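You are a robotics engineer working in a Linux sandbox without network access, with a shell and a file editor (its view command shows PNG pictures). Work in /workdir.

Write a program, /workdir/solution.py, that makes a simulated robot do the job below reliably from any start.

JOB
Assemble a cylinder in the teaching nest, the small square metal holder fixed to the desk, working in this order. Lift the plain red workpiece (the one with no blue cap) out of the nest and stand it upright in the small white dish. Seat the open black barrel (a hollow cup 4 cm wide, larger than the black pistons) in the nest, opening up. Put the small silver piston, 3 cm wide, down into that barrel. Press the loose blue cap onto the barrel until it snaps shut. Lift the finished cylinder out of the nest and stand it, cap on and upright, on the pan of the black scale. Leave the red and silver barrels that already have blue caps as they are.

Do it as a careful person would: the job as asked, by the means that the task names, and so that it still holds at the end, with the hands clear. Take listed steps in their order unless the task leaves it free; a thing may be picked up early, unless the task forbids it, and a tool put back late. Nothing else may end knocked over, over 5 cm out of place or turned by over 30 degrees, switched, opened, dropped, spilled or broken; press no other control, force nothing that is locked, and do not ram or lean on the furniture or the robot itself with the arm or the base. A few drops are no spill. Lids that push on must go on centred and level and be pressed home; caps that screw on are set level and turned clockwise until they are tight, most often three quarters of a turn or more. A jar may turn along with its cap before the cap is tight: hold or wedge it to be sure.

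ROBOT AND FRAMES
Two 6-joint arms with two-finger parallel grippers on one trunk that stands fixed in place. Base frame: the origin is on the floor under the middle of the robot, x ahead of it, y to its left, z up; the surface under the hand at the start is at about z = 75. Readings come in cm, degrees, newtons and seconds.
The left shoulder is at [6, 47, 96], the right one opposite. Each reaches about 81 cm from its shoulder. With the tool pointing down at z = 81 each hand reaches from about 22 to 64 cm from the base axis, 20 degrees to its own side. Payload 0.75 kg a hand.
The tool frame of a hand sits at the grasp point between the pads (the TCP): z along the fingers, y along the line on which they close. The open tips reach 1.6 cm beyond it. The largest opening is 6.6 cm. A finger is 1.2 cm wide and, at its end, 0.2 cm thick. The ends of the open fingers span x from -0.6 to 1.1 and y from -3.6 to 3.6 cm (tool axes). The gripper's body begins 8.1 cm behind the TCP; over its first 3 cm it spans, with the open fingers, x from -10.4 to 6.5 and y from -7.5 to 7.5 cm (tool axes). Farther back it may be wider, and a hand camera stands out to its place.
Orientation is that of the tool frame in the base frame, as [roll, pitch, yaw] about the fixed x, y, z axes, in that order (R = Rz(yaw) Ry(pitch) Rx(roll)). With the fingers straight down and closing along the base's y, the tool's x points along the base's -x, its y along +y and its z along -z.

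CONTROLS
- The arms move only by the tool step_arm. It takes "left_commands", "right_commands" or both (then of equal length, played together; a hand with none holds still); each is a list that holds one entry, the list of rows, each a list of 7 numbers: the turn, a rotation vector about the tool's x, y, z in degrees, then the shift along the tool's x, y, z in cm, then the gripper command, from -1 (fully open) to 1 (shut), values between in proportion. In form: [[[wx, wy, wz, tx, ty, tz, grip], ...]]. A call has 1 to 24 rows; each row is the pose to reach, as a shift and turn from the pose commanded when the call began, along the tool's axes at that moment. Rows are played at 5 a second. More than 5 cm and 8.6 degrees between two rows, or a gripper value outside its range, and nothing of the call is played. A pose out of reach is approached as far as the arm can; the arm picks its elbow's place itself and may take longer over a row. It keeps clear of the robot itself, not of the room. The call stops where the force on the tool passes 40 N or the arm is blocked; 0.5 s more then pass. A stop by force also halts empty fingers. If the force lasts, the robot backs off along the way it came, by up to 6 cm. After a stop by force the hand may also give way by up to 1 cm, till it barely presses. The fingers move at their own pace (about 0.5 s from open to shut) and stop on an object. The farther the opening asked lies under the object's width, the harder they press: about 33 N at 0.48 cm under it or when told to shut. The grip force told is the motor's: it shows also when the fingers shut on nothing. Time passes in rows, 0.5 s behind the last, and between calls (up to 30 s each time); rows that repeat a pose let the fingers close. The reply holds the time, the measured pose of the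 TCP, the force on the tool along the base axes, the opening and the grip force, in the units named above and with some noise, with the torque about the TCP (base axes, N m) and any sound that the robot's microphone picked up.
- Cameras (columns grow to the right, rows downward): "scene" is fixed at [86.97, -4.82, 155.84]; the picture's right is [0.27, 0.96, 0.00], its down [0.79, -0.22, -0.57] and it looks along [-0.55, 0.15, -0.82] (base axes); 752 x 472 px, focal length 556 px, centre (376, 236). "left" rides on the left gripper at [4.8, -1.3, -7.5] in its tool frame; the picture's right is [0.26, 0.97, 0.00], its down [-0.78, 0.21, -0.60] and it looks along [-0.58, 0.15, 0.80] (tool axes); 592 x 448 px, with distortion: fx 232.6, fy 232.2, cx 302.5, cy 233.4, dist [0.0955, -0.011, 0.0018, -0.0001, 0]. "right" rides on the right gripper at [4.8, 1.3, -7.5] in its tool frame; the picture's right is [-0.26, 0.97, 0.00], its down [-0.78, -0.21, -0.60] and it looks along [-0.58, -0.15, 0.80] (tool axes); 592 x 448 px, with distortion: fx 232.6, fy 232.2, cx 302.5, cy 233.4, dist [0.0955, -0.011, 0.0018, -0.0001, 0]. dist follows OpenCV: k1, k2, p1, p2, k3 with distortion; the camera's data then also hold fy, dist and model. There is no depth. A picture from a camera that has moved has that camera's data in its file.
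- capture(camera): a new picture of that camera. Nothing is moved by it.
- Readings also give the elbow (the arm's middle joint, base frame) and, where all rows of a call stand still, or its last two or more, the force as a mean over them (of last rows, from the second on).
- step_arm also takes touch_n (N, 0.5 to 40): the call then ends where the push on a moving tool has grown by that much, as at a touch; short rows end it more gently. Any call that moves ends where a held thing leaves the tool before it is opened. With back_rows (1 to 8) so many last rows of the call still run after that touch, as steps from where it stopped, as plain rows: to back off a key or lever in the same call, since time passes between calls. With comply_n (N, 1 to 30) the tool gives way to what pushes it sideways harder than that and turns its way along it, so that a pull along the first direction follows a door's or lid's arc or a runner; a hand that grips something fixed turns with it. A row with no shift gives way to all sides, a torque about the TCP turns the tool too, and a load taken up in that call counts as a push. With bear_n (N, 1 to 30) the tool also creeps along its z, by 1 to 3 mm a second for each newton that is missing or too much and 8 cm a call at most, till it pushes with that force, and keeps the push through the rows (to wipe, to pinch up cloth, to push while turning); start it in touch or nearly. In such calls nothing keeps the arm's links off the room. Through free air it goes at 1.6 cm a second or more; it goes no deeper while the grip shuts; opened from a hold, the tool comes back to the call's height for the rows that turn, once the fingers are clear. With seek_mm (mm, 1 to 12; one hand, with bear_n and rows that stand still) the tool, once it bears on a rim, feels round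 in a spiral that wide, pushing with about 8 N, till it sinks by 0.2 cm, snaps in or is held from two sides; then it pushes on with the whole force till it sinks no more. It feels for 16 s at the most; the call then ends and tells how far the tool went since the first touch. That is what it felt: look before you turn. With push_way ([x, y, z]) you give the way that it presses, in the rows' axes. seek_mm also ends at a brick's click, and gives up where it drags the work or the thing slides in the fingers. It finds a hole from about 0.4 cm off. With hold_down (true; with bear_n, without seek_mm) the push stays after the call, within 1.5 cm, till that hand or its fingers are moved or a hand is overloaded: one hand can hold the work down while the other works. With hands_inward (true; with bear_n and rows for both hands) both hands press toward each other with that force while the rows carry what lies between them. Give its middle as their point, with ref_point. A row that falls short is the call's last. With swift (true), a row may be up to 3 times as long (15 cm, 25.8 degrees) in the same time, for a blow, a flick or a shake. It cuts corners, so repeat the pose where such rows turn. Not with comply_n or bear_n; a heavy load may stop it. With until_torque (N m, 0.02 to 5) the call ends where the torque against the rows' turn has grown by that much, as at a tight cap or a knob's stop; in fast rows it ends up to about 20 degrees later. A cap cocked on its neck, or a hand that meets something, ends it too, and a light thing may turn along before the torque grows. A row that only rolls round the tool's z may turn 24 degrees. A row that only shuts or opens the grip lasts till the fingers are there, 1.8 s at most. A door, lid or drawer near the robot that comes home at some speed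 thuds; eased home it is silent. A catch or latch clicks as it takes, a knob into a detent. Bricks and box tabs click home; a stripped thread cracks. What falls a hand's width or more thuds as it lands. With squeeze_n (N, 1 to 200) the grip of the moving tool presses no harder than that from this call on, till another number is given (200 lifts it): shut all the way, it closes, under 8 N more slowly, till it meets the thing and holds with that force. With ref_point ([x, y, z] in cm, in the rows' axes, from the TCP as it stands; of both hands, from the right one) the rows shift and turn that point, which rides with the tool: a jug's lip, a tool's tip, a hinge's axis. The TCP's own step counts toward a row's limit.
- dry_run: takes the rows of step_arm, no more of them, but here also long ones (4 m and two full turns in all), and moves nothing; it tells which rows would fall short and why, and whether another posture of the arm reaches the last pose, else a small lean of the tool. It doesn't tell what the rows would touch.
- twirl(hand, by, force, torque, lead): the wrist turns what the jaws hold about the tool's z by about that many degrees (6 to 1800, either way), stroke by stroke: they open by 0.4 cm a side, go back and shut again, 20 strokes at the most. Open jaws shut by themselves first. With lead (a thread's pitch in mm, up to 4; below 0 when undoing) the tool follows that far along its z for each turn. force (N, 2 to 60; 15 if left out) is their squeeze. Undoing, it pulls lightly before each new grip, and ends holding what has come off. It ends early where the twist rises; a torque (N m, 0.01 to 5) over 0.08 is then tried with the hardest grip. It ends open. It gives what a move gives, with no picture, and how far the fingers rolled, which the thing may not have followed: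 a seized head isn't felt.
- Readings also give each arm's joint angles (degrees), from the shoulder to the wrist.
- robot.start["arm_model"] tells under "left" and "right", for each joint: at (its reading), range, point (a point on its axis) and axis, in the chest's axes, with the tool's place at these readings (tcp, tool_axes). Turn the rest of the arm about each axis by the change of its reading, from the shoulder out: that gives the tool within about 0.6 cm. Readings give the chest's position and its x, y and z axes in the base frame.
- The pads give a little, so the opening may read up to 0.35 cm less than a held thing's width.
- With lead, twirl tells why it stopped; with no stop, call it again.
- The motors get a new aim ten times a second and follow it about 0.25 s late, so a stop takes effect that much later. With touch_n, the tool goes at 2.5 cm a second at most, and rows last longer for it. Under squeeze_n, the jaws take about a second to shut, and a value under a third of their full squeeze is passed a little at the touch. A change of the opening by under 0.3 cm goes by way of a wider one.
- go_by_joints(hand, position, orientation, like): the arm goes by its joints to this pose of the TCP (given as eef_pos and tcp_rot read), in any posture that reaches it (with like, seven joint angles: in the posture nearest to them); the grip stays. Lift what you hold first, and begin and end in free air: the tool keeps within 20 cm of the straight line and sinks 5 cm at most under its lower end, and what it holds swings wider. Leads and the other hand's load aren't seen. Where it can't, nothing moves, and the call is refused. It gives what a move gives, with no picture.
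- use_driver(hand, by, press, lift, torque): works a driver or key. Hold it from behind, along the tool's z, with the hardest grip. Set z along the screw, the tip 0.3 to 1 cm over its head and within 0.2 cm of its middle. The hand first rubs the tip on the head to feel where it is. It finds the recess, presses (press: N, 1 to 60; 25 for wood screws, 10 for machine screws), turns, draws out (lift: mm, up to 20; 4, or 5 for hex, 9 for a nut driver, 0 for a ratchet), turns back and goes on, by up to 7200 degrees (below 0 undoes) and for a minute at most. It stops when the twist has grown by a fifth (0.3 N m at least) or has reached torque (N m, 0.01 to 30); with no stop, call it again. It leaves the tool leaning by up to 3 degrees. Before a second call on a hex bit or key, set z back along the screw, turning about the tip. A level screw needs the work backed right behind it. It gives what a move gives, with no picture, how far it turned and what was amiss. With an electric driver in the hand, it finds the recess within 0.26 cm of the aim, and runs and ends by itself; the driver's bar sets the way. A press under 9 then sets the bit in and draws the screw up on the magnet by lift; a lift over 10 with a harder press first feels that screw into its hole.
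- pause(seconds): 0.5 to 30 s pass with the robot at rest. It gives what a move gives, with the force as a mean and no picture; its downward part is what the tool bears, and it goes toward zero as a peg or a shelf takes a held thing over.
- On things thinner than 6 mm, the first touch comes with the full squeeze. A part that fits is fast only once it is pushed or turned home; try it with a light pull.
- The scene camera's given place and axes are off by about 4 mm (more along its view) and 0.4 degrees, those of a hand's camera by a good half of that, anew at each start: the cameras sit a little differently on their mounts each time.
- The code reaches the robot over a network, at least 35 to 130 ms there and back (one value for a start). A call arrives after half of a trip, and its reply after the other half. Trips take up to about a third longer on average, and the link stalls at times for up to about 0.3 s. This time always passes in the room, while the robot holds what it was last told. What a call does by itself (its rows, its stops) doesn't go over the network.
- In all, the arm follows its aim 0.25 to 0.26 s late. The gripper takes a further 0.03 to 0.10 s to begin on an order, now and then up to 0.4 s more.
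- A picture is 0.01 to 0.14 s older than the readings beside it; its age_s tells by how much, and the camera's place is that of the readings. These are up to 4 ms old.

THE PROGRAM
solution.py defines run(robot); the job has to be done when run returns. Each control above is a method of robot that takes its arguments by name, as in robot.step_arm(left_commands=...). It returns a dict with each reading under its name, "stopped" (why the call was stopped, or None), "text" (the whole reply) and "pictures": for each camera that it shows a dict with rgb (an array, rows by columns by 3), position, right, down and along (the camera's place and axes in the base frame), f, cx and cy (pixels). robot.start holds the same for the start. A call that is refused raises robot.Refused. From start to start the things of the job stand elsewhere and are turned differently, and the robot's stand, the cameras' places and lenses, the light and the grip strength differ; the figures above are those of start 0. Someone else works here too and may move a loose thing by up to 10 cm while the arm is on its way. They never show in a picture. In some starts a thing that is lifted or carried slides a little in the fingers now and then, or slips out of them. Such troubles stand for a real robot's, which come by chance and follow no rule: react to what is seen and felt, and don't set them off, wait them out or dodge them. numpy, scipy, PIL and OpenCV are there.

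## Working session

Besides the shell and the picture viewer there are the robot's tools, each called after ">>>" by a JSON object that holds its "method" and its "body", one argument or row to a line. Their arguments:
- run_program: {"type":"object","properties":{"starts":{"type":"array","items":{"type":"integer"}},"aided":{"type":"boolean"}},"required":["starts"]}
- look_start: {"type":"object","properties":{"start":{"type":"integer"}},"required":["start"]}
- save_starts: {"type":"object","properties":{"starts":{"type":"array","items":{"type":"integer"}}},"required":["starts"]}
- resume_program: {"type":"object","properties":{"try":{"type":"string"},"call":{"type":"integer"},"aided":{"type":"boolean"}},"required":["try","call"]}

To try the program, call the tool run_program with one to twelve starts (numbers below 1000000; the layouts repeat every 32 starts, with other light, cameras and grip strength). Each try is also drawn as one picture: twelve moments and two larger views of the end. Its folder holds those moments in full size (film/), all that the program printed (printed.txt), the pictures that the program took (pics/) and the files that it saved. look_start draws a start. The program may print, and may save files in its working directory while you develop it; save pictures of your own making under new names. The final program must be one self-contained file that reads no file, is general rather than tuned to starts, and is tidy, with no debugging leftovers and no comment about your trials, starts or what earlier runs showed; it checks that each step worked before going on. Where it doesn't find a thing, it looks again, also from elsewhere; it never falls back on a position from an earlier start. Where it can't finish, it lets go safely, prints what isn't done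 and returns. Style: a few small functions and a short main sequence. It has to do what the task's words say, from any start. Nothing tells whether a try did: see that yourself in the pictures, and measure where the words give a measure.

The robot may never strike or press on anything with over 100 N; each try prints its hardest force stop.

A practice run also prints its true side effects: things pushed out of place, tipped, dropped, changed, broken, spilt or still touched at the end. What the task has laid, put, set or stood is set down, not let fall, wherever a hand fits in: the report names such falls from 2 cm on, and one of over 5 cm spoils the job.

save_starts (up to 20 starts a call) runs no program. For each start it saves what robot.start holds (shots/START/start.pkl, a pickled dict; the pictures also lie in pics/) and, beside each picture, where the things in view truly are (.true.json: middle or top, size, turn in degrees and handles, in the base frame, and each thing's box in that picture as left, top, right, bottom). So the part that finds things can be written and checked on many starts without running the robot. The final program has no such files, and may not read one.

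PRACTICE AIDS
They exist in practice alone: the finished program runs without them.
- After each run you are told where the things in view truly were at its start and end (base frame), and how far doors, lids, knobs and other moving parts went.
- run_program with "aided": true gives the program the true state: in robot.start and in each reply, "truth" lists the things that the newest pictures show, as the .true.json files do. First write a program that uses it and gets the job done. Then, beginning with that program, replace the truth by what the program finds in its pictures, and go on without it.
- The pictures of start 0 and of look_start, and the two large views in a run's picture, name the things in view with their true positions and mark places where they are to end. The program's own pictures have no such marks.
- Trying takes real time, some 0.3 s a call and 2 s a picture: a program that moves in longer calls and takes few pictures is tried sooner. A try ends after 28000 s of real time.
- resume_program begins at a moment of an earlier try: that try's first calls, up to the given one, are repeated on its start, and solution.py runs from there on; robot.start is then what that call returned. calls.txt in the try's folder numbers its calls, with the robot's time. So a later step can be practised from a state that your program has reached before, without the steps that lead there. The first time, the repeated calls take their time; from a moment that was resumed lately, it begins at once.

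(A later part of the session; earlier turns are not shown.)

```bash
cd /workdir && cat dev/c3_*.py dev/c4_*.py
```

```text
# ---------------------------------------------------------------- pictures

def camera_pose(picture):
    return Pose(np.array(picture["position"], float),
                turn(rotvec(np.column_stack([picture[k] for k in ("right", "down", "along")]))))


def sample(image, pixels):
    """The image's values at an array of pixel positions."""
    flat = np.clip(pixels, -1e4, 1e4).astype(np.float32).reshape(-1, pixels.shape[-2], 2)
    values = cv2.remap(image, flat, None, cv2.INTER_CUBIC, borderMode=cv2.BORDER_REPLICATE)
    return values.reshape(pixels.shape[:-1] + image.shape[2:])


class View:
    """A picture with its camera's model and with what stands in the way."""

    def __init__(self, picture, pose=None, tool=None, gap=OPEN):
        self.picture, self.pose, self.tool, self.gap = picture, pose or camera_pose(picture), tool, gap
        rgb = picture["rgb"].astype(np.float32)
        grey = rgb.min(2)
        low, high = np.percentile(grey, [85, 97])
        self.rgb = rgb / rgb[(grey >= low) & (grey <= high)].mean(0)      # the desk is white
        self.light = self.rgb ** 2.2
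        self.grain = 0.004 + np.median(np.linalg.norm(np.diff(cv2.blur(self.rgb, (1, 3)), axis=1), axis=2))
        self.free = np.pad(np.ones(np.array(grey.shape) - 6, np.float32), 3)

    def project(self, points):
        c, q = self.picture, self.pose.inv @ points
        x, y = np.moveaxis(np.clip(q[..., :2] / np.maximum(q[..., 2:], 0.01), -2, 2), -1, 0)
        k1, k2, p1, p2, k3 = c.get("dist", np.zeros(5))
        r2 = x * x + y * y
        gain = 1 + r2 * (k1 + r2 * (k2 + r2 * k3))
        return np.stack([(x * gain + 2 * p1 * x * y + p2 * (r2 + 2 * x * x)) * c["f"] + c["cx"],
                         (y * gain + p1 * (r2 + 2 * y * y) + 2 * p2 * x * y) * c.get("fy", c["f"]) + c["cy"]], -1)

    def cover(self, part, pose):
        """Leave out the piece of the picture that this part fills."""
        rings = [circle(radius + 0.15, z)[:, :3] for radius, *ends in part.bodies for z in ends]
        cv2.fillConvexPoly(self.free, cv2.convexHull(self.project(pose @ np.vstack(rings)).astype(np.int32)), 0)
        return self

    def shows(self, points):
        """Which points lie in the free part of the picture and not behind the fingers."""
        shown = sample(self.free, self.project(points)) > 0.5
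        if self.tool is not None:
            eye = self.tool.inv @ self.pose.p
            rays = self.tool.inv @ points - eye
            for z in np.arange(-4.5, 1.65, 0.2):
                reach = (z - eye[2]) / np.maximum(rays[..., 2:], 0.01)
                shown &= ~(in_fingers(eye + reach * rays, self.gap, 0.1) & (reach[..., 0] < 0.97))
        return shown

    def edges(self, points, tangents, contrast, reach):
        """For each point of an outline, the nearby edge: its pixel, its normal and how clear it is."""
        pixels = self.project(points)
        along = unit(self.project(points + 0.01 * tangents) - pixels + 1e-9)
        normals = along[:, ::-1] * [1, -1]
        offsets = np.arange(-reach - 1.75, reach + 1.8, 0.25)
        line = pixels[:, None] + offsets[:, None] * normals[:, None]
        offsets = offsets[3:-3]

        def steps(image):
            profile = sum(sample(image, line + side * along[:, None]) for side in (-1, 0, 1)) / 3
            step = profile[:, 6:] - profile[:, :-6]
            return np.where(contrast == 0, np.linalg.norm(step, axis=2), np.maximum(0, contrast * step.sum(2) / 1.7))

        # Only in linear light does an edge lie at the same place whatever is behind it.
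        top = steps(self.light)
        left, right = np.roll(top, 2, 1), np.roll(top, -2, 1)
        places = offsets + (right - left) / np.maximum(4 * (2 * top - left - right), 1e-9)
        peak = (np.abs(places - offsets) < 0.2) & (top > left) & (np.abs(offsets) <= reach)
        strength = peak * steps(self.rgb) / self.grain
        best = np.arange(len(points)), np.argmax(strength * (1 - 0.6 * (offsets / reach) ** 2), 1)
        shift = np.clip(places[best], -reach, reach)
        return pixels + shift[:, None] * normals, normals, np.clip((strength[best] - 1.5) / 4, 0, 1)


def align(view, outline, pose, spans, step):
    """Shift the pose, by up to spans, to where its outline lies best on the picture's edges."""
    marks = outline(pose.inv @ view.pose.p)
    marks = marks[view.shows(pose @ marks[:, :3])]
    if len(marks) < 20:
        return pose
    local, tangents, contrast = np.split(marks[::1 + len(marks) // 150], [3, 6], axis=1)
    along = unit(view.project(pose @ (local + 0.01 * tangents)) - view.project(pose @ local))
    fine, coarse = (cv2.GaussianBlur(np.log(view.rgb.mean(2) + 0.1), (0, 0), blur) for blur in (1.5, 4.5))
    slopes = np.dstack(np.gradient(fine - coarse)[::-1])
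    slopes *= view.free[..., None] / np.hypot(np.linalg.norm(slopes, axis=2, keepdims=True), 0.013)
    shifts = grid(*[np.arange(-span, span + 0.01, step) for span in spans]).reshape(-1, 1, 3)
    slopes = sample(slopes, view.project(pose @ local + shifts))
    across, askew = (slopes * along[:, ::-1] * [1, -1]).sum(2), (slopes * along).sum(2)
    scores = across * np.where(contrast.T == 0, across, contrast.T * np.abs(across)) - askew ** 2
    return pose + shifts[np.argmax(scores.mean(1)), 0]


def fit(view, outline, pose, shift=3.0, tilt=6.0, reaches=(5, 3.5, 2.5, 1.5, 1.5)):
    """Fit outline(eye) to the picture's edges, starting from pose, which is good to about shift
    and tilt. Returns the pose and the share of the outline that lies on an edge."""
    guess, doubt = pose, np.r_[np.broadcast_to(shift, 3), np.broadcast_to(tilt, 3)]
    for reach in reaches:
        marks = outline(pose.inv @ view.pose.p)
        shown = view.shows(pose @ marks[:, :3])
        if shown.mean() < 0.25:
            return pose, 0.0
        local, tangents, contrast = np.split(marks[shown], [3, 6], axis=1)
        found, normals, trust = view.edges(pose @ local, tangents @ pose.R.T, contrast, reach)

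        def misses(p):
            return ((view.project(p @ local) - found) * normals).sum(1)

        def nudged(d):
            return Pose(pose.p + d[:3], turn(d[3:]) @ pose.R)

        slope = np.array([(misses(nudged(d)) - misses(pose)) / 0.01 for d in 0.01 * np.eye(6)]).T
        for _ in range(4):
            miss = misses(pose)
            weight = trust / (1 + (miss / (0.25 * reach)) ** 2) / (0.6 * reach) ** 2
            drift = np.r_[pose.p - guess.p, rotvec(pose.R @ guess.R.T)]
            pose = nudged(-np.linalg.solve(slope.T @ (slope * weight[:, None]) + np.diag(doubt ** -2.0),
                                           slope.T @ (weight * miss) + drift / doubt ** 2))
    return pose, np.mean(np.sqrt(trust) / (1 + (misses(pose) / 0.6) ** 4))


# An outline has a row for each of its points: place, tangent, and +1 or -1 where it is
# known that the picture is lighter or darker on its left.

def lines(*corners, spacing=0.15, contrast=0):
    """The outline that runs straight from corner to corner."""
    rows = []
    for a, b in zip(np.array(corners[:-1], float), np.array(corners[1:], float)):
        count = max(2, round(np.linalg.norm(b - a) / spacing))
        rows += [[*(a + (b - a) * k / (count + 1)), *unit(b - a), contrast] for k in range(1, count + 1)]
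    return np.array(rows)


def circle(radius, z, angles=np.radians(np.arange(0, 360, 3)), contrast=0):
    """The outline of a level circle at these angles (radians)."""
    cos, sin, one = np.cos(angles), np.sin(angles), np.ones_like(angles)
    return np.c_[radius * cos, radius * sin, z * one, -sin, cos, 0 * one, contrast * one]


def rectangle(x, y, z, corner, **options):
    """The straight sides of a level rectangle with these half widths and round corners."""
    sides = [[corner - x, -y, z], [x - corner, -y, z]], [[x, corner - y, z], [x, y - corner, z]]
    return np.vstack([lines(*np.array(side) * [flip, flip, 1], **options) for side in sides for flip in (1, -1)])


# ---------------------------------------------------------------- things

@dataclass(eq=False)
class Thing:
    """Something on the desk. Its pose is that of the middle of its underside, with z upward."""
    name: str
    colour: str = "any"
    face: np.ndarray = None     # the level outline by which it is spotted
    ground: str = "any"         # the colour around it
    yaws: tuple = (0,)          # the turns in which it is looked for
    seat: tuple = (0, 0, 0)     # where it bears what is put on it
    room: float = 2.0           # how far from the seat that may stand
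    clarity: float = 0.62       # the least share of its outline that a close look must find

    def outline(self, eye):
        """The edges that show from the point eye."""
        return self.face[self.face[:, 6] != 0]

    def locate(self, view, expected, reach):
        """Its pose in a close view, and the share of its outline that is found there."""
        guesses = [align(view, self.outline, expected @ Pose(np.zeros(3), turn([0, 0, yaw])), (2.4, 2.4, 1.05), 0.15)
                   for yaw in (-3, 0, 3)]
        return max((fit(view, self.outline, guess, 0.5, (2, 2, 4)) for guess in guesses), key=lambda f: f[1])


@dataclass(eq=False)
class Part(Thing):
    """A round part."""
    clarity: float = 0.45
    bodies: tuple = ()          # its stacked cylinders: radius, from, to
    rims: tuple = ()            # its circular edges: radius, height, arc (0 far, 180 near), contrast
    width: float = 4.0          # where it is gripped
    pinch: float = 2.0          # height at which it is gripped
    squeeze: float = 200.0      # the most force of that grip, N
    tilt: float = 0.0           # how far it leans forward as it is put in place

    def outline(self, eye):
        far, distance, pieces = np.arctan2(-eye[1], -eye[0]), np.hypot(eye[0], eye[1]), []
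        for radius, z, first, last, contrast in self.rims:
            arc = np.radians(np.arange(first + 2, last, 5 / np.sqrt(radius)))
            pieces.append(circle(radius, z, far + np.r_[arc, -arc], contrast))
        for radius, low, high in self.bodies:
            for side in (-1, 1) if high - low > 0.5 and distance > 2 * radius else ():
                a = far + side * np.arccos(-radius / distance)
                x, y = radius * np.cos(a), radius * np.sin(a)
                pieces.append(lines([x, y, low + 0.05], [x, y, high - 0.05], spacing=0.12))
        return np.vstack(pieces)

    def locate(self, view, expected, reach):
        places = spot(view, self, expected.p[2] + np.arange(-1, 1.1, 0.4), expected.p, reach, 12)
        fits = [(*fit(view, self.outline, pose), score) for score, pose in places if score > 0.3]
        return max(fits, key=lambda f: f[1] * f[2] ** 0.5, default=(expected, 0))[:2]


@dataclass(eq=False)
class Fixture(Thing):
    """A thing made of boxes, each given by its lowest and highest corner."""
    boxes: tuple = ()

    @cached_property
    def edges(self):
        return np.vstack([lines(corners[a], corners[a | b], spacing=0.2)
                          for corners in (grid(*np.transpose(box)).reshape(8, 3) for box in self.boxes)
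                          for a in range(8) for b in (1, 2, 4) if not a & b])

    def outline(self, eye):
        inner = np.array(self.boxes) + [[0.02], [-0.02]]
        crossings = (inner[:, :, None] - self.edges[:, :3]) / (eye - self.edges[:, :3] + 1e-9)
        return self.edges[~(crossings.max(1).min(2) > crossings.min(1).max(2).clip(0)).any(0)]


WORKPIECE = Part("red workpiece", "red", circle(2.0, 2.5), bodies=[(2.0, 0, 2.5)], rims=[
    (1.94, 2.5, 0, 85, 0), (2.0, 2.4, 115, 180, 0), (2.0, 0.12, 110, 180, 0), (1.255, 2.5, 0, 180, 0)])
BARREL = Part("black barrel", "black", circle(2.0, 2.5), seat=(0, 0, 2.5), bodies=[(2.0, 0, 2.5)], rims=[
    (2.01, 2.49, 0, 180, 0), (1.55, 2.5, 0, 180, 0), (2.0, 0.1, 110, 180, 0)])
PISTON = Part("silver piston", "silver", circle(1.42, 0.57), width=0.8, pinch=1.65, tilt=24,
              bodies=[(1.47, 0, 0.6), (0.4, 0.6, 2.0)], rims=[
    (1.395, 0.56, 18, 75, 0), (1.465, 0.53, 120, 180, 0), (1.48, 0.385, 100, 180, 1),
    (1.48, 0.235, 100, 180, -1), (1.465, 0.055, 110, 180, 0), (0.32, 2.0, 0, 180, 0)])
CAP = Part("loose blue cap", "blue", circle(1.97, 1.1), width=3.95, pinch=1.3, tilt=11,
           bodies=[(2.0, 0.3, 1.1)], rims=[
    (1.955, 1.1, 0, 180, 0), (0.44, 1.1, 0, 180, 0), (2.0, 0.33, 110, 180, 0)])
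UNDER_CAP = Part("barrel under a cap", bodies=[(2.0, -2.2, 0)], rims=[(2.0, -2.1, 110, 180, 0)])
CYLINDER = Part("finished cylinder", "blue", circle(1.97, 3.3), squeeze=12, bodies=[(2.0, 0, 3.3)], rims=[
    (1.955, 3.3, 0, 180, 0), (0.44, 3.3, 0, 180, 0), (2.0, 2.52, 110, 180, 0), (2.0, 0.1, 110, 180, 0)])
DISH = Thing("white dish", "white",
             np.vstack([rectangle(3.25, 3.25, 1.2, 0.6, contrast=-1), rectangle(3.5, 3.5, 1.2, 0.8)]),
             ground="white", yaws=range(0, 90, 6), seat=(0, 0, 0.2))
SCALE = Thing("scale", "black", rectangle(11, 8.5, 1.8, 2.0, spacing=0.4, contrast=-1),
              ground="white", yaws=range(0, 180, 4), seat=(0, 0, 1.8), room=4.5)
NEST = Fixture("nest", seat=(-0.45, 0, 3.8), clarity=0.4, boxes=[
    [(-3.0, -3.98, 0), (3.0, 3.98, 0.33)], [(-2.67, -3.02, 2.95), (2.67, 3.02, 3.8)], [(2.23, -3.02, 3.8), (2.67, 3.02, 5.22)],
    [(-2.65, -2.97, 3.8), (2.23, -2.55, 4.78)], [(-2.65, 2.55, 3.8), (2.23, 2.97, 4.78)]])


def colour_map(rgb, colour):
    """How much each pixel has that colour, from 0 to 1."""
    r, g, b = np.moveaxis(rgb, -1, 0)
    most, least = rgb.max(-1), rgb.min(-1)
    value = {"red": lambda: ((r - np.maximum(g, b)) / (r + 0.1) - 0.2) / 0.2,
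             "blue": lambda: ((b - r) / (b + 0.1) - 0.2) / 0.15,
             "black": lambda: np.minimum((0.5 - most) / 0.2, (0.16 - most + least) / 0.06),
             "silver": lambda: np.minimum((least - 0.25) / 0.15, (0.3 - (most - least) / (most + 0.1)) / 0.12),
             "white": lambda: (least - 0.35) / 0.5,
             "any": lambda: np.ones_like(r)}
    return np.clip(value[colour](), 0, 1)


def plan_view(view, z, middle, reach, cell):
    """The picture as seen from above, on the level z: its points, their colours, and which show."""
    steps = np.arange(-reach, reach, cell)
    points = grid(middle[0] + steps, middle[1] + steps, [z])[:, :, 0]
    return points, sample(view.rgb, view.project(points)), view.shows(points).astype(np.float32)


def likeness(rgb, shown, thing, cell):
    """For each yaw and each place in a plan view, how well the thing's face fits in outline and colour."""
    smooth = cv2.GaussianBlur(rgb, (0, 0), 0.8)
    dx, dy = np.gradient(smooth, axis=(0, 1))
    xx, yy, xy = (dx * dx).sum(2), (dy * dy).sum(2), (dx * dy).sum(2)
    size = xx + yy + (0.04 * (0.3 + smooth.mean(2))) ** 2
    colour, ground = colour_map(rgb, thing.colour), colour_map(rgb, thing.ground)
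    half = int(np.linalg.norm(thing.face[:, :2], axis=1).max() / cell) + 6

    def mean(image, kernel, weights=1, least=0.3):
        total = cv2.filter2D(image * shown, -1, kernel * weights / kernel.sum(), borderType=cv2.BORDER_CONSTANT)
        return total / cv2.filter2D(shown, -1, kernel / kernel.sum(), borderType=cv2.BORDER_CONSTANT).clip(least)

    for yaw in thing.yaws:
        R = turn([0, 0, yaw])
        cells = np.round((thing.face[:, :3] @ R.T)[:, :2] / cell).astype(np.int32) + half
        tx, ty, _ = (thing.face[:, 3:6] @ R.T).T
        border, straight, slanted, area = np.zeros((4, 2 * half + 1, 2 * half + 1), np.float32)
        for kernel, values in ((border, 1), (straight, ty * ty - tx * tx), (slanted, -2 * tx * ty)):
            kernel[tuple(cells.T)] = values
        cv2.fillConvexPoly(area, cv2.convexHull(cells[:, ::-1].copy()), 1)
        around = cv2.dilate(area, np.ones((11, 11))) - cv2.dilate(area, np.ones((7, 7)))
        edge = mean((xx - yy) / size, border, straight, 0.6) + mean(2 * xy / size, border, slanted, 0.6)
        yield edge * (1.25 * mean(colour, area)).clip(0, 1) * (1.25 * mean(ground, around)).clip(0, 1)


def spot(view, thing, levels, middle, reach, count):
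    """Places within reach of middle where the thing may stand on one of the levels: (score, pose), best first."""
    radius, height = np.linalg.norm(thing.face[:, :2], axis=1).max(), thing.face[0, 2]
    cell, places = max(0.125, radius / 35), []
    for level in levels:
        points, rgb, shown = plan_view(view, level + height, middle, reach + radius, cell)
        scores = np.array(list(likeness(rgb, shown, thing, cell)))
        best = scores.max(0) * (np.linalg.norm(points[..., :2] - middle[:2], axis=-1) < reach)
        for i, j in np.argwhere((best == cv2.dilate(best, np.ones((15, 15)))) & (best > 0.1)):
            yaw = thing.yaws[np.argmax(scores[:, i, j])]
            places.append((best[i, j], Pose(points[i, j] - height * UP, turn([0, 0, yaw]))))
    return sorted(places, key=lambda place: -place[0])[:count]
```

```bash
cd /workdir && cat dev/c5_*.py
```

```text
# ---------------------------------------------------------------- hands

FINGERTIPS = np.vstack([lines(*np.array(corners) * [1, side, 1], spacing=0.1) for side in (1, -1) for corners in (
    [[-1.08, 3.555, -0.9], [-0.16, 3.3, 1.6], [0.8, 3.3, 1.6]], [[0.8, 3.576, 1.6], [1.19, 4.472, -0.4]])])


def grasp(part, foot, R):
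    """The pose of a tool with axes R that grips the part standing on the point foot."""
    return Pose(foot + part.pinch * UP - R @ PINCH, R)


def ahead(R):
    """The level direction in which a tool with axes R looks."""
    return unit(np.cross(R[:, 1], UP))


class Hand(Arm):
    """An arm that picks parts up and sets them down, guided by its own camera."""

    def __init__(self, robot, name, sounds):
        super().__init__(robot, name, sounds)
        picture = robot.start["pictures"][name]
        self.mount = self.eye = self.pose.inv @ camera_pose(picture)        # as given, and as it is
        self.backdrop, self.calibrated = picture["rgb"], 0
        self.part = self.held = self.source = None      # what it holds, how, and where it took it
        side = np.sign(self.shoulder[1])
        self.stances = Pose(self.shoulder + [29, -13 * side, 2], leaning(-24 * side, 0)), self.pose

    @property
    def tip(self):
        return self.held.p if self.part else PINCH

    @property
    def cruise(self):
        return 83.5 if self.part else 87.5

    @property
    def snapped(self):
        """Whether the cap has snapped shut and has not popped open since."""
        return self.sounds[-1:] == ["snap"]

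    def look(self):
        """A view from the hand's camera; it also renews the tool's pose."""
        picture = self.hear(self.robot.capture(camera=self.name))["pictures"][self.name]
        self.pose = camera_pose(picture) @ self.mount.inv @ self.skew
        self.q = self.inverse(self.pose, self.q)
        if self.gap > OPEN - 0.1 and self.calibrated < 0.9:
            self.calibrate(picture)
        view = View(picture, self.pose @ self.eye, self.pose, self.gap)
        return self.check_held(view) if self.part else view

    def calibrate(self, picture):
        """Find from the open fingertips how far the camera sits off its given place."""
        self.backdrop = np.maximum(self.backdrop, picture["rgb"])
        view = View({**picture, "rgb": self.backdrop}, self.mount)
        points, tangents = FINGERTIPS[:, :3], FINGERTIPS[:, 3:6]
        along = unit(view.project(points + 0.01 * tangents) - view.project(points))
        outward = 2 * along[:, ::-1] * [1, -1] * np.sign(points[:, 1:2])
        shifts = grid(*[np.arange(-0.8, 0.81, 0.08)] * 3).reshape(-1, 1, 3)
        pixels, light = view.project(points + shifts), np.log(view.rgb.max(2) + 0.1)
        steps = np.clip(sample(light, pixels + outward) - sample(light, pixels - outward), -0.7, 0.7)
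        guess = Pose(shifts[np.argmax(np.abs(steps.mean(1))), 0])
        fingers, share = fit(view, lambda eye: FINGERTIPS, guess, 0.5, 0.05, (3, 2, 1.5))
        note(self.name, "calibrate", -fingers.p, share)
        if share > max(0.6, self.calibrated):
            self.eye, self.calibrated = self.mount + -fingers.p, share

    def level(self, thing, pose):
        """Correct the tool's skew by a part that stands upright. Returns the corrected pose."""
        if not isinstance(thing, Part):
            return pose
        seen, trust = self.pose.inv @ pose, 0.4 if self.part else 1
        skew = rotvec(self.skew.R @ turn(trust * rotvec(swing(pose.axis, UP)) @ self.pose.R))
        self.skew = Pose(np.zeros(3), turn(skew * min(1, 9 / (np.linalg.norm(skew) + 1e-9))))
        self.pose = self.forward(self.q)[0]
        return self.pose @ seen

    def measure(self, thing, expected, reach):
        """Find the thing near where it is expected."""
        view = self.look()
        pose, share = thing.locate(view, expected, reach)
        note(self.name, "measure", thing.name, pose.p, np.degrees(pose.axis[:2]), share)
        if share < thing.clarity or angle(pose.axis, UP) > 12 or abs(pose.p[2] - expected.p[2]) > 1.3:
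            raise Missing(thing, expected)
        if thing is CAP and pose.p[2] < DESK + 4 and fit(view, UNDER_CAP.outline, pose, 0.05, 1, (2.5, 1.5))[1] > 0.48:
            raise Missing(thing, expected)
        return self.level(thing, pose)

    def approach(self, thing, expected, point, R, reach=4.0):
        """Measure the thing from where the point shows beyond the fingertips and what they hold."""
        near, far = ([4.0, 0, 6.8], [3.9, 0, 11]) if self.part else ([1.1, 0, 6.6], [0.5, 0, 10.6])
        self.travel(Pose(point - R @ near, R))
        try:
            return self.measure(thing, expected, reach)
        except Missing:
            self.move(Pose(point - R @ far, R))
            return self.measure(thing, expected, 1.5 * reach)

    def follow(self, thing, last):
        """Measure the thing again after a short move."""
        pose, share = fit(self.look(), thing.outline, last, 0.5, 2.0)
        note(self.name, "follow", thing.name, pose.p, np.degrees(pose.axis[:2]), share, "skew", rotvec(self.skew.R))
        return self.level(thing, pose) if share > thing.clarity + 0.05 else self.measure(thing, last, 1.5)

    def check_held(self, view):
        """Measure how the part lies in the fingers now, and leave it out of the view."""
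        part, last = self.part, self.pose @ self.held
        if abs(self.gap - part.width + 0.12) > 0.4:
            raise Trouble(f"the {part.name} is not in the fingers")
        pose, share = fit(view, part.outline, last, [0.08, 0.08, 0.5], 3.0)
        if share < 0.65:
            pad = self.pose @ Pose(PINCH)
            guesses = [pad @ Pose(np.zeros(3), turn([0, spin, 0])) @ pad.inv @ last + slide * UP
                       for spin in (0, -12, 12, -24, 24) for slide in (0, -0.4, -0.8)]
            other, best = max((fit(view, part.outline, guess, 0.5) for guess in guesses), key=lambda f: f[1])
            if best > share + 0.08:
                pose, share = other, best
        note(self.name, "held", (self.pose.inv @ pose).p, (self.pose.inv @ pose).axis, share, self.gap)
        if share < 0.4:
            raise Trouble(f"the {part.name} lies askew in the fingers")
        self.held = self.pose.inv @ pose
        return view.cover(part, pose)

    def carrying(self, point, R, tilt=0):
        """The tool pose, with axes near R, in which the held part stands on the point, leaning forward by tilt."""
        R = swing(R @ self.held.axis, turn(tilt * R[:, 1]) @ UP) @ R
        return Pose(point - R @ self.held.p, R)

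    def pick(self, part, expected, R):
        pose = self.approach(part, expected, expected.p + part.pinch * UP, R)
        self.opening = part.width + 1.6
        for height, within in ((3.2, 0.5), (1.2, 0.3), (0, 0.2)):
            self.settle(grasp(part, pose.p + height * UP, R), within)
            pose = self.follow(part, pose)
        self.steer(pose.p + part.pinch * UP, 0.15)
        note("grasp", self.pose @ PINCH - pose @ (part.pinch * UP))
        self.source = self.pose
        self.take(part, pose)
        if part is CYLINDER and not self.snapped:
            self.shut(pose @ BARREL.seat, R)
            self.release()
            raise Trouble("the cap had to be pressed on again")
        self.move(self.pose + 3 * UP, pace=0.8)
        self.look()

    def take(self, part, pose):
        """Close the fingers on the part, which centres it between them."""
        held = self.pose.inv @ pose
        self.part, self.held, self.squeeze = part, held + [0, -(held @ (part.pinch * UP))[1], 0], part.squeeze
        self.grip(0)

    def bring(self, base, expected, R):
        """Carry the held part to just over the base thing's seat. Returns the base thing's pose."""
        seat = expected @ base.seat
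        pose = self.approach(base, expected, seat, self.carrying(seat, R, self.part.tilt).R)
        return pose if base is SCALE else self.sight(base, pose, R)

    def sight(self, base, pose, R):
        """Measure the base thing from just over its seat."""
        for height in (3.5, 2.2):
            self.settle(self.carrying(pose @ base.seat + height * UP, R, self.part.tilt), 0.4)
            pose = self.follow(base, pose)
        return pose

    def lower(self, pose):
        """Lower the held part toward the tool pose till it bears. Returns how high over the pose that is."""
        level = (pose @ self.tip)[2]
        self.settle(pose + 1.5 * self.slant, 0.15)
        height = self.sink(level - 2) - level
        note("set down", self.pose @ self.tip - pose @ self.tip)
        return height

    def set_down(self, point, R):
        if self.lower(self.carrying(point, R)) > (1.3 if self.part is CYLINDER else 0.7):
            raise Trouble(f"the {self.part.name} does not go down")
        self.release()

    def offers(self, rim, R):
        """Places at which to try the held part on the barrel, each after a new look."""
        for beyond, aside in ((0, 0), (0, 0), (-0.2, 0), (0.2, 0), (0, 0.2), (0, -0.2)):
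            yield rim + beyond * ahead(R) + aside * R[:, 1]
            rim = self.sight(BARREL, Pose(rim - BARREL.seat), R) @ BARREL.seat
        raise Trouble(f"the {self.part.name} does not go into the barrel")

    def insert(self, rim, R):
        """Dip the tilted piston's far edge into the barrel, slide it against the wall and lower it."""
        forward = ahead(R)
        for aim in self.offers(rim, R):
            self.settle(self.carrying(aim - 0.45 * forward + UP, R, self.part.tilt), 0.2)
            self.steer(aim - 0.45 * forward + 0.35 * UP, 0.12)
            self.steer(aim + 0.25 * forward + 0.25 * UP, 0.15)
            height = self.sink(aim[2] - 1.1) - aim[2]
            note("insert", self.pose @ self.tip - aim)
            if height < -0.7:
                return self.release()

    def press_on(self, rim, R):
        """Slide the tilted cap over the barrel till it hooks in, and shut it."""
        forward = ahead(R)
        for aim in self.offers(rim, R):
            self.settle(self.carrying(aim - 0.7 * forward + 0.9 * self.slant, R, CAP.tilt), 0.15)
            self.sink(aim[2] - 1)
            for beyond in (-0.25, 0, 0.2):
                self.nudge((aim + beyond * forward - self.pose @ self.tip) * [1, 1, 0] - 0.05 * UP)
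                note("slide", self.pose @ self.tip - aim, self.sounds)
            if self.shut(aim, R):
                return self.release()

    def shut(self, rim, R):
        """Let the cap fall level on the barrel's rim, grip it anew and press. Returns whether it snapped."""
        self.part = None
        self.grip(CAP.width + 1.0)
        self.steer(rim + (CAP.pinch - 0.3) * UP, 0.15)
        self.take(CAP, Pose(rim - 0.1 * UP))
        for force in (8, 16, 24):
            if not self.snapped:
                self.press(force)
                note("press", force, self.pose @ self.tip - rim, self.sounds)
        return self.snapped

    def release(self):
        """Open the fingers a little and draw them up."""
        opening = self.part.width + min(1.2, 0.6 * self.part.width)
        self.part = None
        self.grip(opening)
        self.move(self.pose + 3 * UP, pace=0.6)

    def inspect(self, part, foot, R):
        """Look from close by whether the part stands on the point foot. Returns its pose."""
        self.put_back()
        pose = self.approach(part, Pose(foot), foot + part.pinch * UP, R, 2.5)
        note("inspect", part.name, pose.p - foot)
        if np.linalg.norm((pose.p - foot)[:2]) > 1.5:
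            raise Trouble(f"the {part.name} is not in its place")
        return pose

    def put_back(self):
        """Set what the hand still holds down where it was taken, and open the fingers clear of everything."""
        if self.part and self.gap > 0.3:
            self.move(self.pose + 2 * UP)
            self.travel(self.source + 3 * UP)
            self.lower(self.source)
            self.release()
        self.part = None
        if self.pose.p[2] < 83:
            self.move(self.pose + (83.5 - self.pose.p[2]) * UP)
        self.opening = OPEN

    def park(self, stance=0):
        """Go out of the way, with open fingers. The first stance leaves the other arm the most room."""
        self.put_back()
        if np.linalg.norm(self.pose.p - self.stances[stance].p) > 2:
            self.travel(self.stances[stance])

    def hides(self, stance, eye):
        """The share of the desk that the arm hides from the point eye in that stance."""
        rays = unit(grid(np.arange(25, 70, 5), np.arange(-25, 25, 5), [DESK]).reshape(-1, 3) - eye)
        wrist = self.stances[stance] @ [0, 0, -20]
        limb = np.linspace(wrist, [self.stances[stance].p, self.shoulder + 28 * UP], 5).reshape(-1, 1, 3)
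        return (np.linalg.norm(np.cross(limb - eye, rays), axis=2) < 8).any(0).mean()
```

```bash
cd /workdir && cat dev/c6_*.py dev/hook.py dev/e10.py dev/z_end.py
```

```text
# ---------------------------------------------------------------- planning

def obstacles(view, middle, nest):
    """Points that fill what stands around the middle, judged by colour."""
    points, rgb, shown = plan_view(view, DESK + 1.3, middle, 14, 0.5)
    tops = 1.8 * shown * (colour_map(rgb, "silver") < 0.5)
    points, rgb, shown = plan_view(view, DESK + 3.3, middle, 14, 0.5)
    tops[shown * colour_map(rgb, "blue") > 0.5] = 3.3
    tops[points[..., 0] < 18.5] = 8.3                   # the robot's platform
    distance = np.linalg.norm((points - nest)[..., :2], axis=-1)
    tops[distance < 4.2], tops[distance < 2.6] = 5.0, 7.1
    return np.vstack([points[tops > z] + (z - 3.3) * UP for z in np.arange(0.3, 8.3, 0.5)])


def hand_points(gap):
    """Points (tool frame) that fill the fingers, the camera and the rails."""
    space = grid(np.arange(-2.2, 2.5, 0.6), np.arange(-6.6, 6.7, 0.6), np.arange(1.5, -5, -0.8)).reshape(-1, 3)
    camera = grid(np.arange(3.5, 6.6), np.arange(-3, 3.1), [-7.5, -9, -11]).reshape(-1, 3)
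    rails = grid([-3.5, -0.5, 2.5], [-7.5, -6, 6, 7.5], [-8.1]).reshape(-1, 3)
    return np.vstack([space[in_fingers(space, gap, 0.1)], camera, rails])


def best_turn(hand, part, foot, around, lean):
    """The easiest way to turn the hand for gripping the part on the point foot: cost, tool axes."""
    way, options = foot - hand.shoulder, [(np.inf, None)]
    points, tree = hand_points(part.width + 1.6), cKDTree(around)
    for aside in range(-75, 76, 15):
        tool = grasp(part, foot, leaning(np.degrees(np.arctan2(way[1], way[0])) + aside, lean))
        stretch = np.linalg.norm(tool @ [0, 0, -20] + 3 * UP - hand.shoulder)
        with suppress(Trouble):
            if 20 < stretch < 58 and np.all(np.abs((q := hand.posture(tool)) - hand.limits.mean(0)) < np.ptp(hand.limits, 0) / 2 - 8):
                crowding = (1.3 - tree.query(tool @ points)[0]).clip(0)
                strains = max(0, stretch - 53) / 2, max(0, 32 - q[4]) / 7, aside / 50, lean / 30
                options.append((np.sum(np.square([*crowding, *strains])), tool.R))
    return min(options, key=lambda option: option[0])


def plan(hands, part, *stations):
    """The hand best suited to take the part from one station (foot, obstacles) to another, and its tool axes at each."""
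    options = [(hand, [best_turn(hand, part, *station, lean - tilt) for station, tilt in zip(stations, (0, part.tilt))])
               for hand in hands for lean in range(4, 60, 6)]
    hand, turns = min(options, key=lambda option: sum(cost for cost, R in option[1]))
    if any(R is None for cost, R in turns):
        raise Trouble(f"the {part.name} is out of reach")
    note("plan", part.name, hand.name, [(round(float(c), 1), round(angle(R[:, 2], -UP)), hand.posture(grasp(part, s[0], R)).round().tolist()) for (c, R), s in zip(turns, stations)])
    return hand, *[R for cost, R in turns]


# ---------------------------------------------------------------- the job

MIDDLE = np.array([48, -2, DESK])       # of the space in which things are looked for
NOTHING = np.zeros((0, 3))


def likelihood(view, thing, pose, score):
    """How sure it is that a spotted thing is there, and how it ranks among others like it."""
    def share(model, start):
        return fit(view, model.outline, start, [1, 1, 0.5], [2, 2, 5], (2.5, 1.5, 1.5))[1]

    own = share(thing, pose)
    if thing is CAP:        # the loose one, rather than one that sits on a barrel
        ray = view.pose.p - pose.p - 1.1 * UP
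        return score ** 2 * own, own - share(CYLINDER, pose + 2.2 * (ray / ray[2] - UP))
    if thing is CYLINDER and pose.p[2] < DESK + 3:      # the black one, not the red or the silver one
        eye = view.pose.p - pose.p
        wall = circle(2.0, 1.2, np.arctan2(eye[1], eye[0]) + np.linspace(-0.8, 0.8, 9))[:, :3]
        own *= colour_map(sample(view.rgb, view.project(pose @ wall)), "black").mean()
    return score ** 2 * own, score ** 2 * own


class Job:
    """The two hands and what is known about the desk."""

    def __init__(self, robot):
        sounds = []
        self.robot, self.hands = robot, [Hand(robot, "left", sounds), Hand(robot, "right", sounds)]
        self.nest = None        # middle of the nest's floor
        self.refuted = []       # things and places where a close look did not find them
        self.delivery = None    # the hand that last carried the part, the base thing's pose, the tool's axes there

    def clear_for(self, user=None):
        for hand in self.hands:
            if hand is not user:
                hand.park()

    def views(self):
        """Fresh views of the desk: from the scene camera, then from the hands at several places."""
        eye = np.array(self.robot.start["pictures"]["scene"]["position"])
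        for stance in sorted((0, 1), key=lambda s: 0.05 * s + sum(hand.hides(s, eye) for hand in self.hands)):
            for hand in self.hands:
                hand.park(stance)
            yield View(hand.hear(self.robot.capture(camera="scene"))["pictures"]["scene"])
        for inward, distance in ((50, 46), (20, 46), (55, 30), (20, 32)):
            for hand in self.hands:
                self.clear_for(hand)
                R = leaning(-inward * np.sign(hand.shoulder[1]), 5)
                hand.travel(Pose(hand.shoulder + distance * ahead(R), R))
                yield hand.look()

    def sightings(self, view, thing, areas):
        """Where the view shows the thing, in one of the areas (middle, reach) or else on the desk, the likeliest first."""
        for middle, reach in [*areas, (MIDDLE + 0.2 * UP, 40)]:
            places = [(*likelihood(view, thing, pose, score), pose) for score, pose in spot(view, thing, middle[2:], middle, reach, 6)
                      if not any(other is thing and np.linalg.norm(p - pose.p) < 2 for other, p in self.refuted)]
            note("sight", thing.name, [(round(float(a), 2), round(float(b), 2), p.p.round(1).tolist()) for a, b, p in places if a > 0.15])
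            yield from (pose for sure, rank, pose in sorted(places, key=lambda place: -place[1]) if sure > 0.22)

    def find(self, thing, *areas):
        """The thing's pose and the obstacles around it."""
        for view in self.views():
            for pose in self.sightings(view, thing, areas):
                if pose.p[2] > DESK + 1:
                    return pose, NOTHING
                return pose, obstacles(view.cover(thing, pose) if isinstance(thing, Part) else view, pose.p, self.nest)
        self.refuted = []
        raise Trouble(f"the {thing.name} is not to be seen")

    def site(self, base):
        """The pose of what a part is put on, and the obstacles around it."""
        if self.nest is None:
            self.nest = self.find(WORKPIECE, (MIDDLE + NEST.seat[2] * UP, 40))[0].p
        if base in (NEST, BARREL):
            return Pose(self.nest - (base is NEST) * NEST.seat[2] * UP), NOTHING
        return self.find(base)

    def carry(self, part, base, place):
        """One try at taking the part to the base thing."""
        site, around = self.site(base)
        areas = [(self.nest + 2.3 * (base is BARREL) * UP, 2.5)] + [(site @ base.seat, 10)] * (base is SCALE)
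        source, near = self.find(part, *areas)
        hand, taking, giving = plan(self.hands, part, (source.p, near), (site @ base.seat, around))
        self.clear_for(hand)
        hand.pick(part, source, taking)
        self.delivery = hand, site, giving
        site = hand.bring(base, site, giving)
        self.delivery = hand, site, giving
        place(hand, site @ base.seat, giving)

    def confirm(self, part, base):
        """Raise Trouble unless the part is seen where its step puts it."""
        hand, site, R = self.delivery
        self.clear_for(hand)
        pose = hand.inspect({PISTON: BARREL, CAP: CYLINDER}.get(part, part), site.p if base is BARREL else site @ base.seat, R)
        if part in (CAP, CYLINDER) and not hand.snapped:
            raise Trouble("the cap has not snapped shut")
        if part is PISTON:
            view = hand.look()
            inside = pose @ np.vstack([circle(radius, 1.0)[:, :3] for radius in (0.4, 0.7, 1.0)])
            light = np.percentile(sample(view.rgb, view.project(inside)).mean(1), 60)
            note("piston light", light)
            if light < 0.2:
                raise Trouble("the piston is not in the barrel")
        if base is NEST:
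            self.nest = pose.p * [1, 1, 0] + self.nest[2] * UP
        if base is DISH:
            site, share = base.locate(hand.look().cover(part, pose), site, 4.0)
            note("base", base.name, share, pose.p - site @ base.seat)
            if share < 0.8 * base.clarity:
                raise Missing(base, site)
        if base is SCALE:
            site = self.find(base)[0]
            note("base", base.name, pose.p - site @ base.seat)
        if base is not BARREL and np.linalg.norm((pose.p - site @ base.seat)[:2]) > base.room:
            raise Trouble(f"the {part.name} does not stand on the {base.name}")

    def attempt(self, action, *arguments):
        """Whether the action went through."""
        try:
            action(*arguments)
            return True
        except (Trouble, self.robot.Refused) as trouble:
            print(f"Setback: {trouble}")
            note("TROUBLE", trouble)
            if isinstance(trouble, Missing) and action == self.carry:
                self.refuted.append((trouble.thing, trouble.pose.p))
            return False

    def put(self, part, base, place):
        """Take the part to the base thing till it is seen to be there. Returns whether it is."""
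        self.delivery = None
        for _ in range(6):
            self.attempt(self.carry, part, base, place)
            if self.delivery and self.attempt(self.confirm, part, base):
                return True
        return False


STEPS = [("stand the red workpiece in the dish", WORKPIECE, DISH, Hand.set_down),
         ("seat the barrel in the nest", BARREL, NEST, Hand.set_down),
         ("put the piston into the barrel", PISTON, BARREL, Hand.insert),
         ("press the cap onto the barrel", CAP, BARREL, Hand.press_on),
         ("stand the cylinder on the scale", CYLINDER, SCALE, Hand.set_down)]


def run(robot):
    job = Job(robot)
    for number, (task, *step) in enumerate(STEPS):
        if not job.put(*step):
            print("Not done:", "; ".join(task for task, *_ in STEPS[number:]))
            break
    else:
        print("The cylinder is assembled and stands on the scale.")
    job.attempt(job.clear_for)


# ---------------- dev hooks
import pickle as _pk, time as _t
LOG = []
class Spy:
    def __init__(s, robot):
        s._r = robot; s.start = robot.start; s.Refused = robot.Refused; s.truth = robot.start.get("truth")
        if "RESUME" in globals():
            import glob
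            old = _pk.load(open(glob.glob(f"/workdir/runs/{RESUME[0]}*/log.pkl")[0], "rb"))
            s.old = old; s.start = dict(old[0]["r"]); s.now = robot.pause(seconds=0.5)
        LOG.append(dict(call="start", kw={}, r=dict(s.start)))
    def __getattr__(s, name):
        f = getattr(s._r, name)
        def g(**kw):
            if JOBS: LOG[-1]["state"] = snapshot(JOBS[-1])
            r = f(**kw)
            if "truth" in r: s.truth = r["truth"]
            LOG.append(dict(call=name, kw=kw, r=dict(r)))
            return r
        return g
    def true(s, name, key="centre"):
        return [t for t in s.truth if t["name"] == name and key in t]
JOBS = []
_init = Job.__init__
def _job(self, robot): _init(self, robot); JOBS.append(self)
Job.__init__ = _job
_PARTS = dict(WORKPIECE=WORKPIECE, BARREL=BARREL, PISTON=PISTON, CAP=CAP, CYLINDER=CYLINDER)
def snapshot(job):
    pk = lambda p: p and (p.p, p.R)
    return dict(nest=job.nest, hands=[dict(eye=pk(h.eye), skew=pk(h.skew), held=pk(h.held), source=pk(h.source), opening=h.opening, calibrated=h.calibrated,
                part=next((k for k, v in _PARTS.items() if v is h.part), None)) for h in job.hands])
def restored(robot, index):
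    job = Job(robot); st = robot.old[index]["state"]; job.nest = st["nest"]
    for h, d in zip(job.hands, st["hands"]):
        h.eye, h.skew, h.held = [d[k] and Pose(*d[k]) for k in ("eye", "skew", "held")]
        h.source, h.opening, h.calibrated, h.part = d["source"] and Pose(*d["source"]), d["opening"], d["calibrated"], _PARTS.get(d["part"])
        h.read(robot.now)
    return job
def note(*a):
    NOTES.write(f"[{len(LOG) - 1}] " + " ".join(str(np.round(x, 2)) if isinstance(x, (np.ndarray, float, np.floating)) else str(x) for x in a) + "\n"); NOTES.flush()
def dev(main):
    def run(robot):
        global NOTES
        NOTES = open("notes.txt", "w")
        np.set_printoptions(suppress=True, linewidth=200)
        try: main(Spy(robot))
        finally: _pk.dump(LOG, open("log.pkl", "wb"))
    return run
NAMES = {WORKPIECE: "red workpiece", BARREL: "black cylinder barrel", PISTON: "silver piston", CAP: "blue barrel cap"}
def feasible(hand, tool):
    try: q = hand.posture(tool)
    except Trouble: return False
    return np.all(np.abs(q - hand.limits.mean(0)) < np.ptp(hand.limits, 0) / 2 - 8) and q[4] > 25 and np.linalg.norm(tool @ [0, 0, -20] - hand.shoulder) < 56
def drop(robot, job, part, rng):
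    next(job.views()); note("BEFORE", part.name)
    source, near = job.find(part, (job.nest, 2.5))
    hand, taking = plan(job.hands, part, (source.p, near))
    job.clear_for(hand); hand.pick(part, source, taking)
    lean = angle(taking[:, 2], -UP); mode = rng.choice(["real", "tilt", "tilt"])
    side = np.sign(hand.shoulder[1])
    for _ in range(500):
        if mode == "real":
            a = rng.uniform(0, 2 * np.pi); p = job.nest + rng.uniform(3, 9) * np.array([np.cos(a), np.sin(a), 0]); p[2] = 87
            way = p - hand.shoulder
            tool = Pose(p, leaning(np.degrees(np.arctan2(way[1], way[0])), lean - part.tilt))
        else:
            p = np.array([rng.uniform(34, 42), side * rng.uniform(4, 22), 79.5])
            way = p - hand.shoulder
            tool = Pose(p, leaning(np.degrees(np.arctan2(way[1], way[0])) + 180 + rng.uniform(-70, 70), np.clip(lean - rng.uniform(75, 125), -85, -30)))
            tool = tool + UP * max(0, 79.5 - (tool @ BODY)[:, 2].min())
        if feasible(hand, tool): break
    else: raise Trouble("no drop pose")
    note("DROP", part.name, mode, tool.p, angle(tool.R @ hand.held.axis, UP), hand.posture(tool))
    hand.travel(tool); hand.part = None; hand.grip(part.width + 2); hand.move(hand.pose + 3 * UP)
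    next(job.views()); note("AFTER", part.name)
    ts = [t for t in robot.true(NAMES[part]) if not (part is CAP and t["centre"][2] == 77.8 and t["yaw"] == -90)]
    if not ts: raise Trouble("not in view")
    note("TRUE", ts[0]); point = np.array(ts[0]["centre"])
    if point[2] < 74: raise Trouble("fell off")
    hand, R = plan(job.hands, BARREL, (point * [1, 1, 0] + 78 * UP, NOTHING))
    job.clear_for(hand)
    point = point + np.r_[rng.uniform(-1, 1, 2), 0]
    for up, turned in ((max(0, 80.5 - point[2]), 0), (0, 0), (0, rng.choice([-40, 40]))):
        R2 = turn([0, 0, turned]) @ R
        tool = Pose(point + up * UP - R2 @ [1.1, 0, 6.6], R2)
        tool = tool + UP * max(0, 83.5 - tool.p[2])
        if feasible(hand, tool + 2 * UP):
            hand.travel(tool); hand.look(); note("LOOK", part.name, hand.name, point)
def main(robot):
    job = Job(robot); job.site(NEST)
    rng = np.random.default_rng(int(robot.start["pictures"]["scene"]["rgb"].sum()))
    for part in (CAP, PISTON, BARREL, WORKPIECE):
        job.attempt(drop, robot, job, part, rng)
        job.attempt(job.clear_for)
run = dev(main)
run = dev(run)
```

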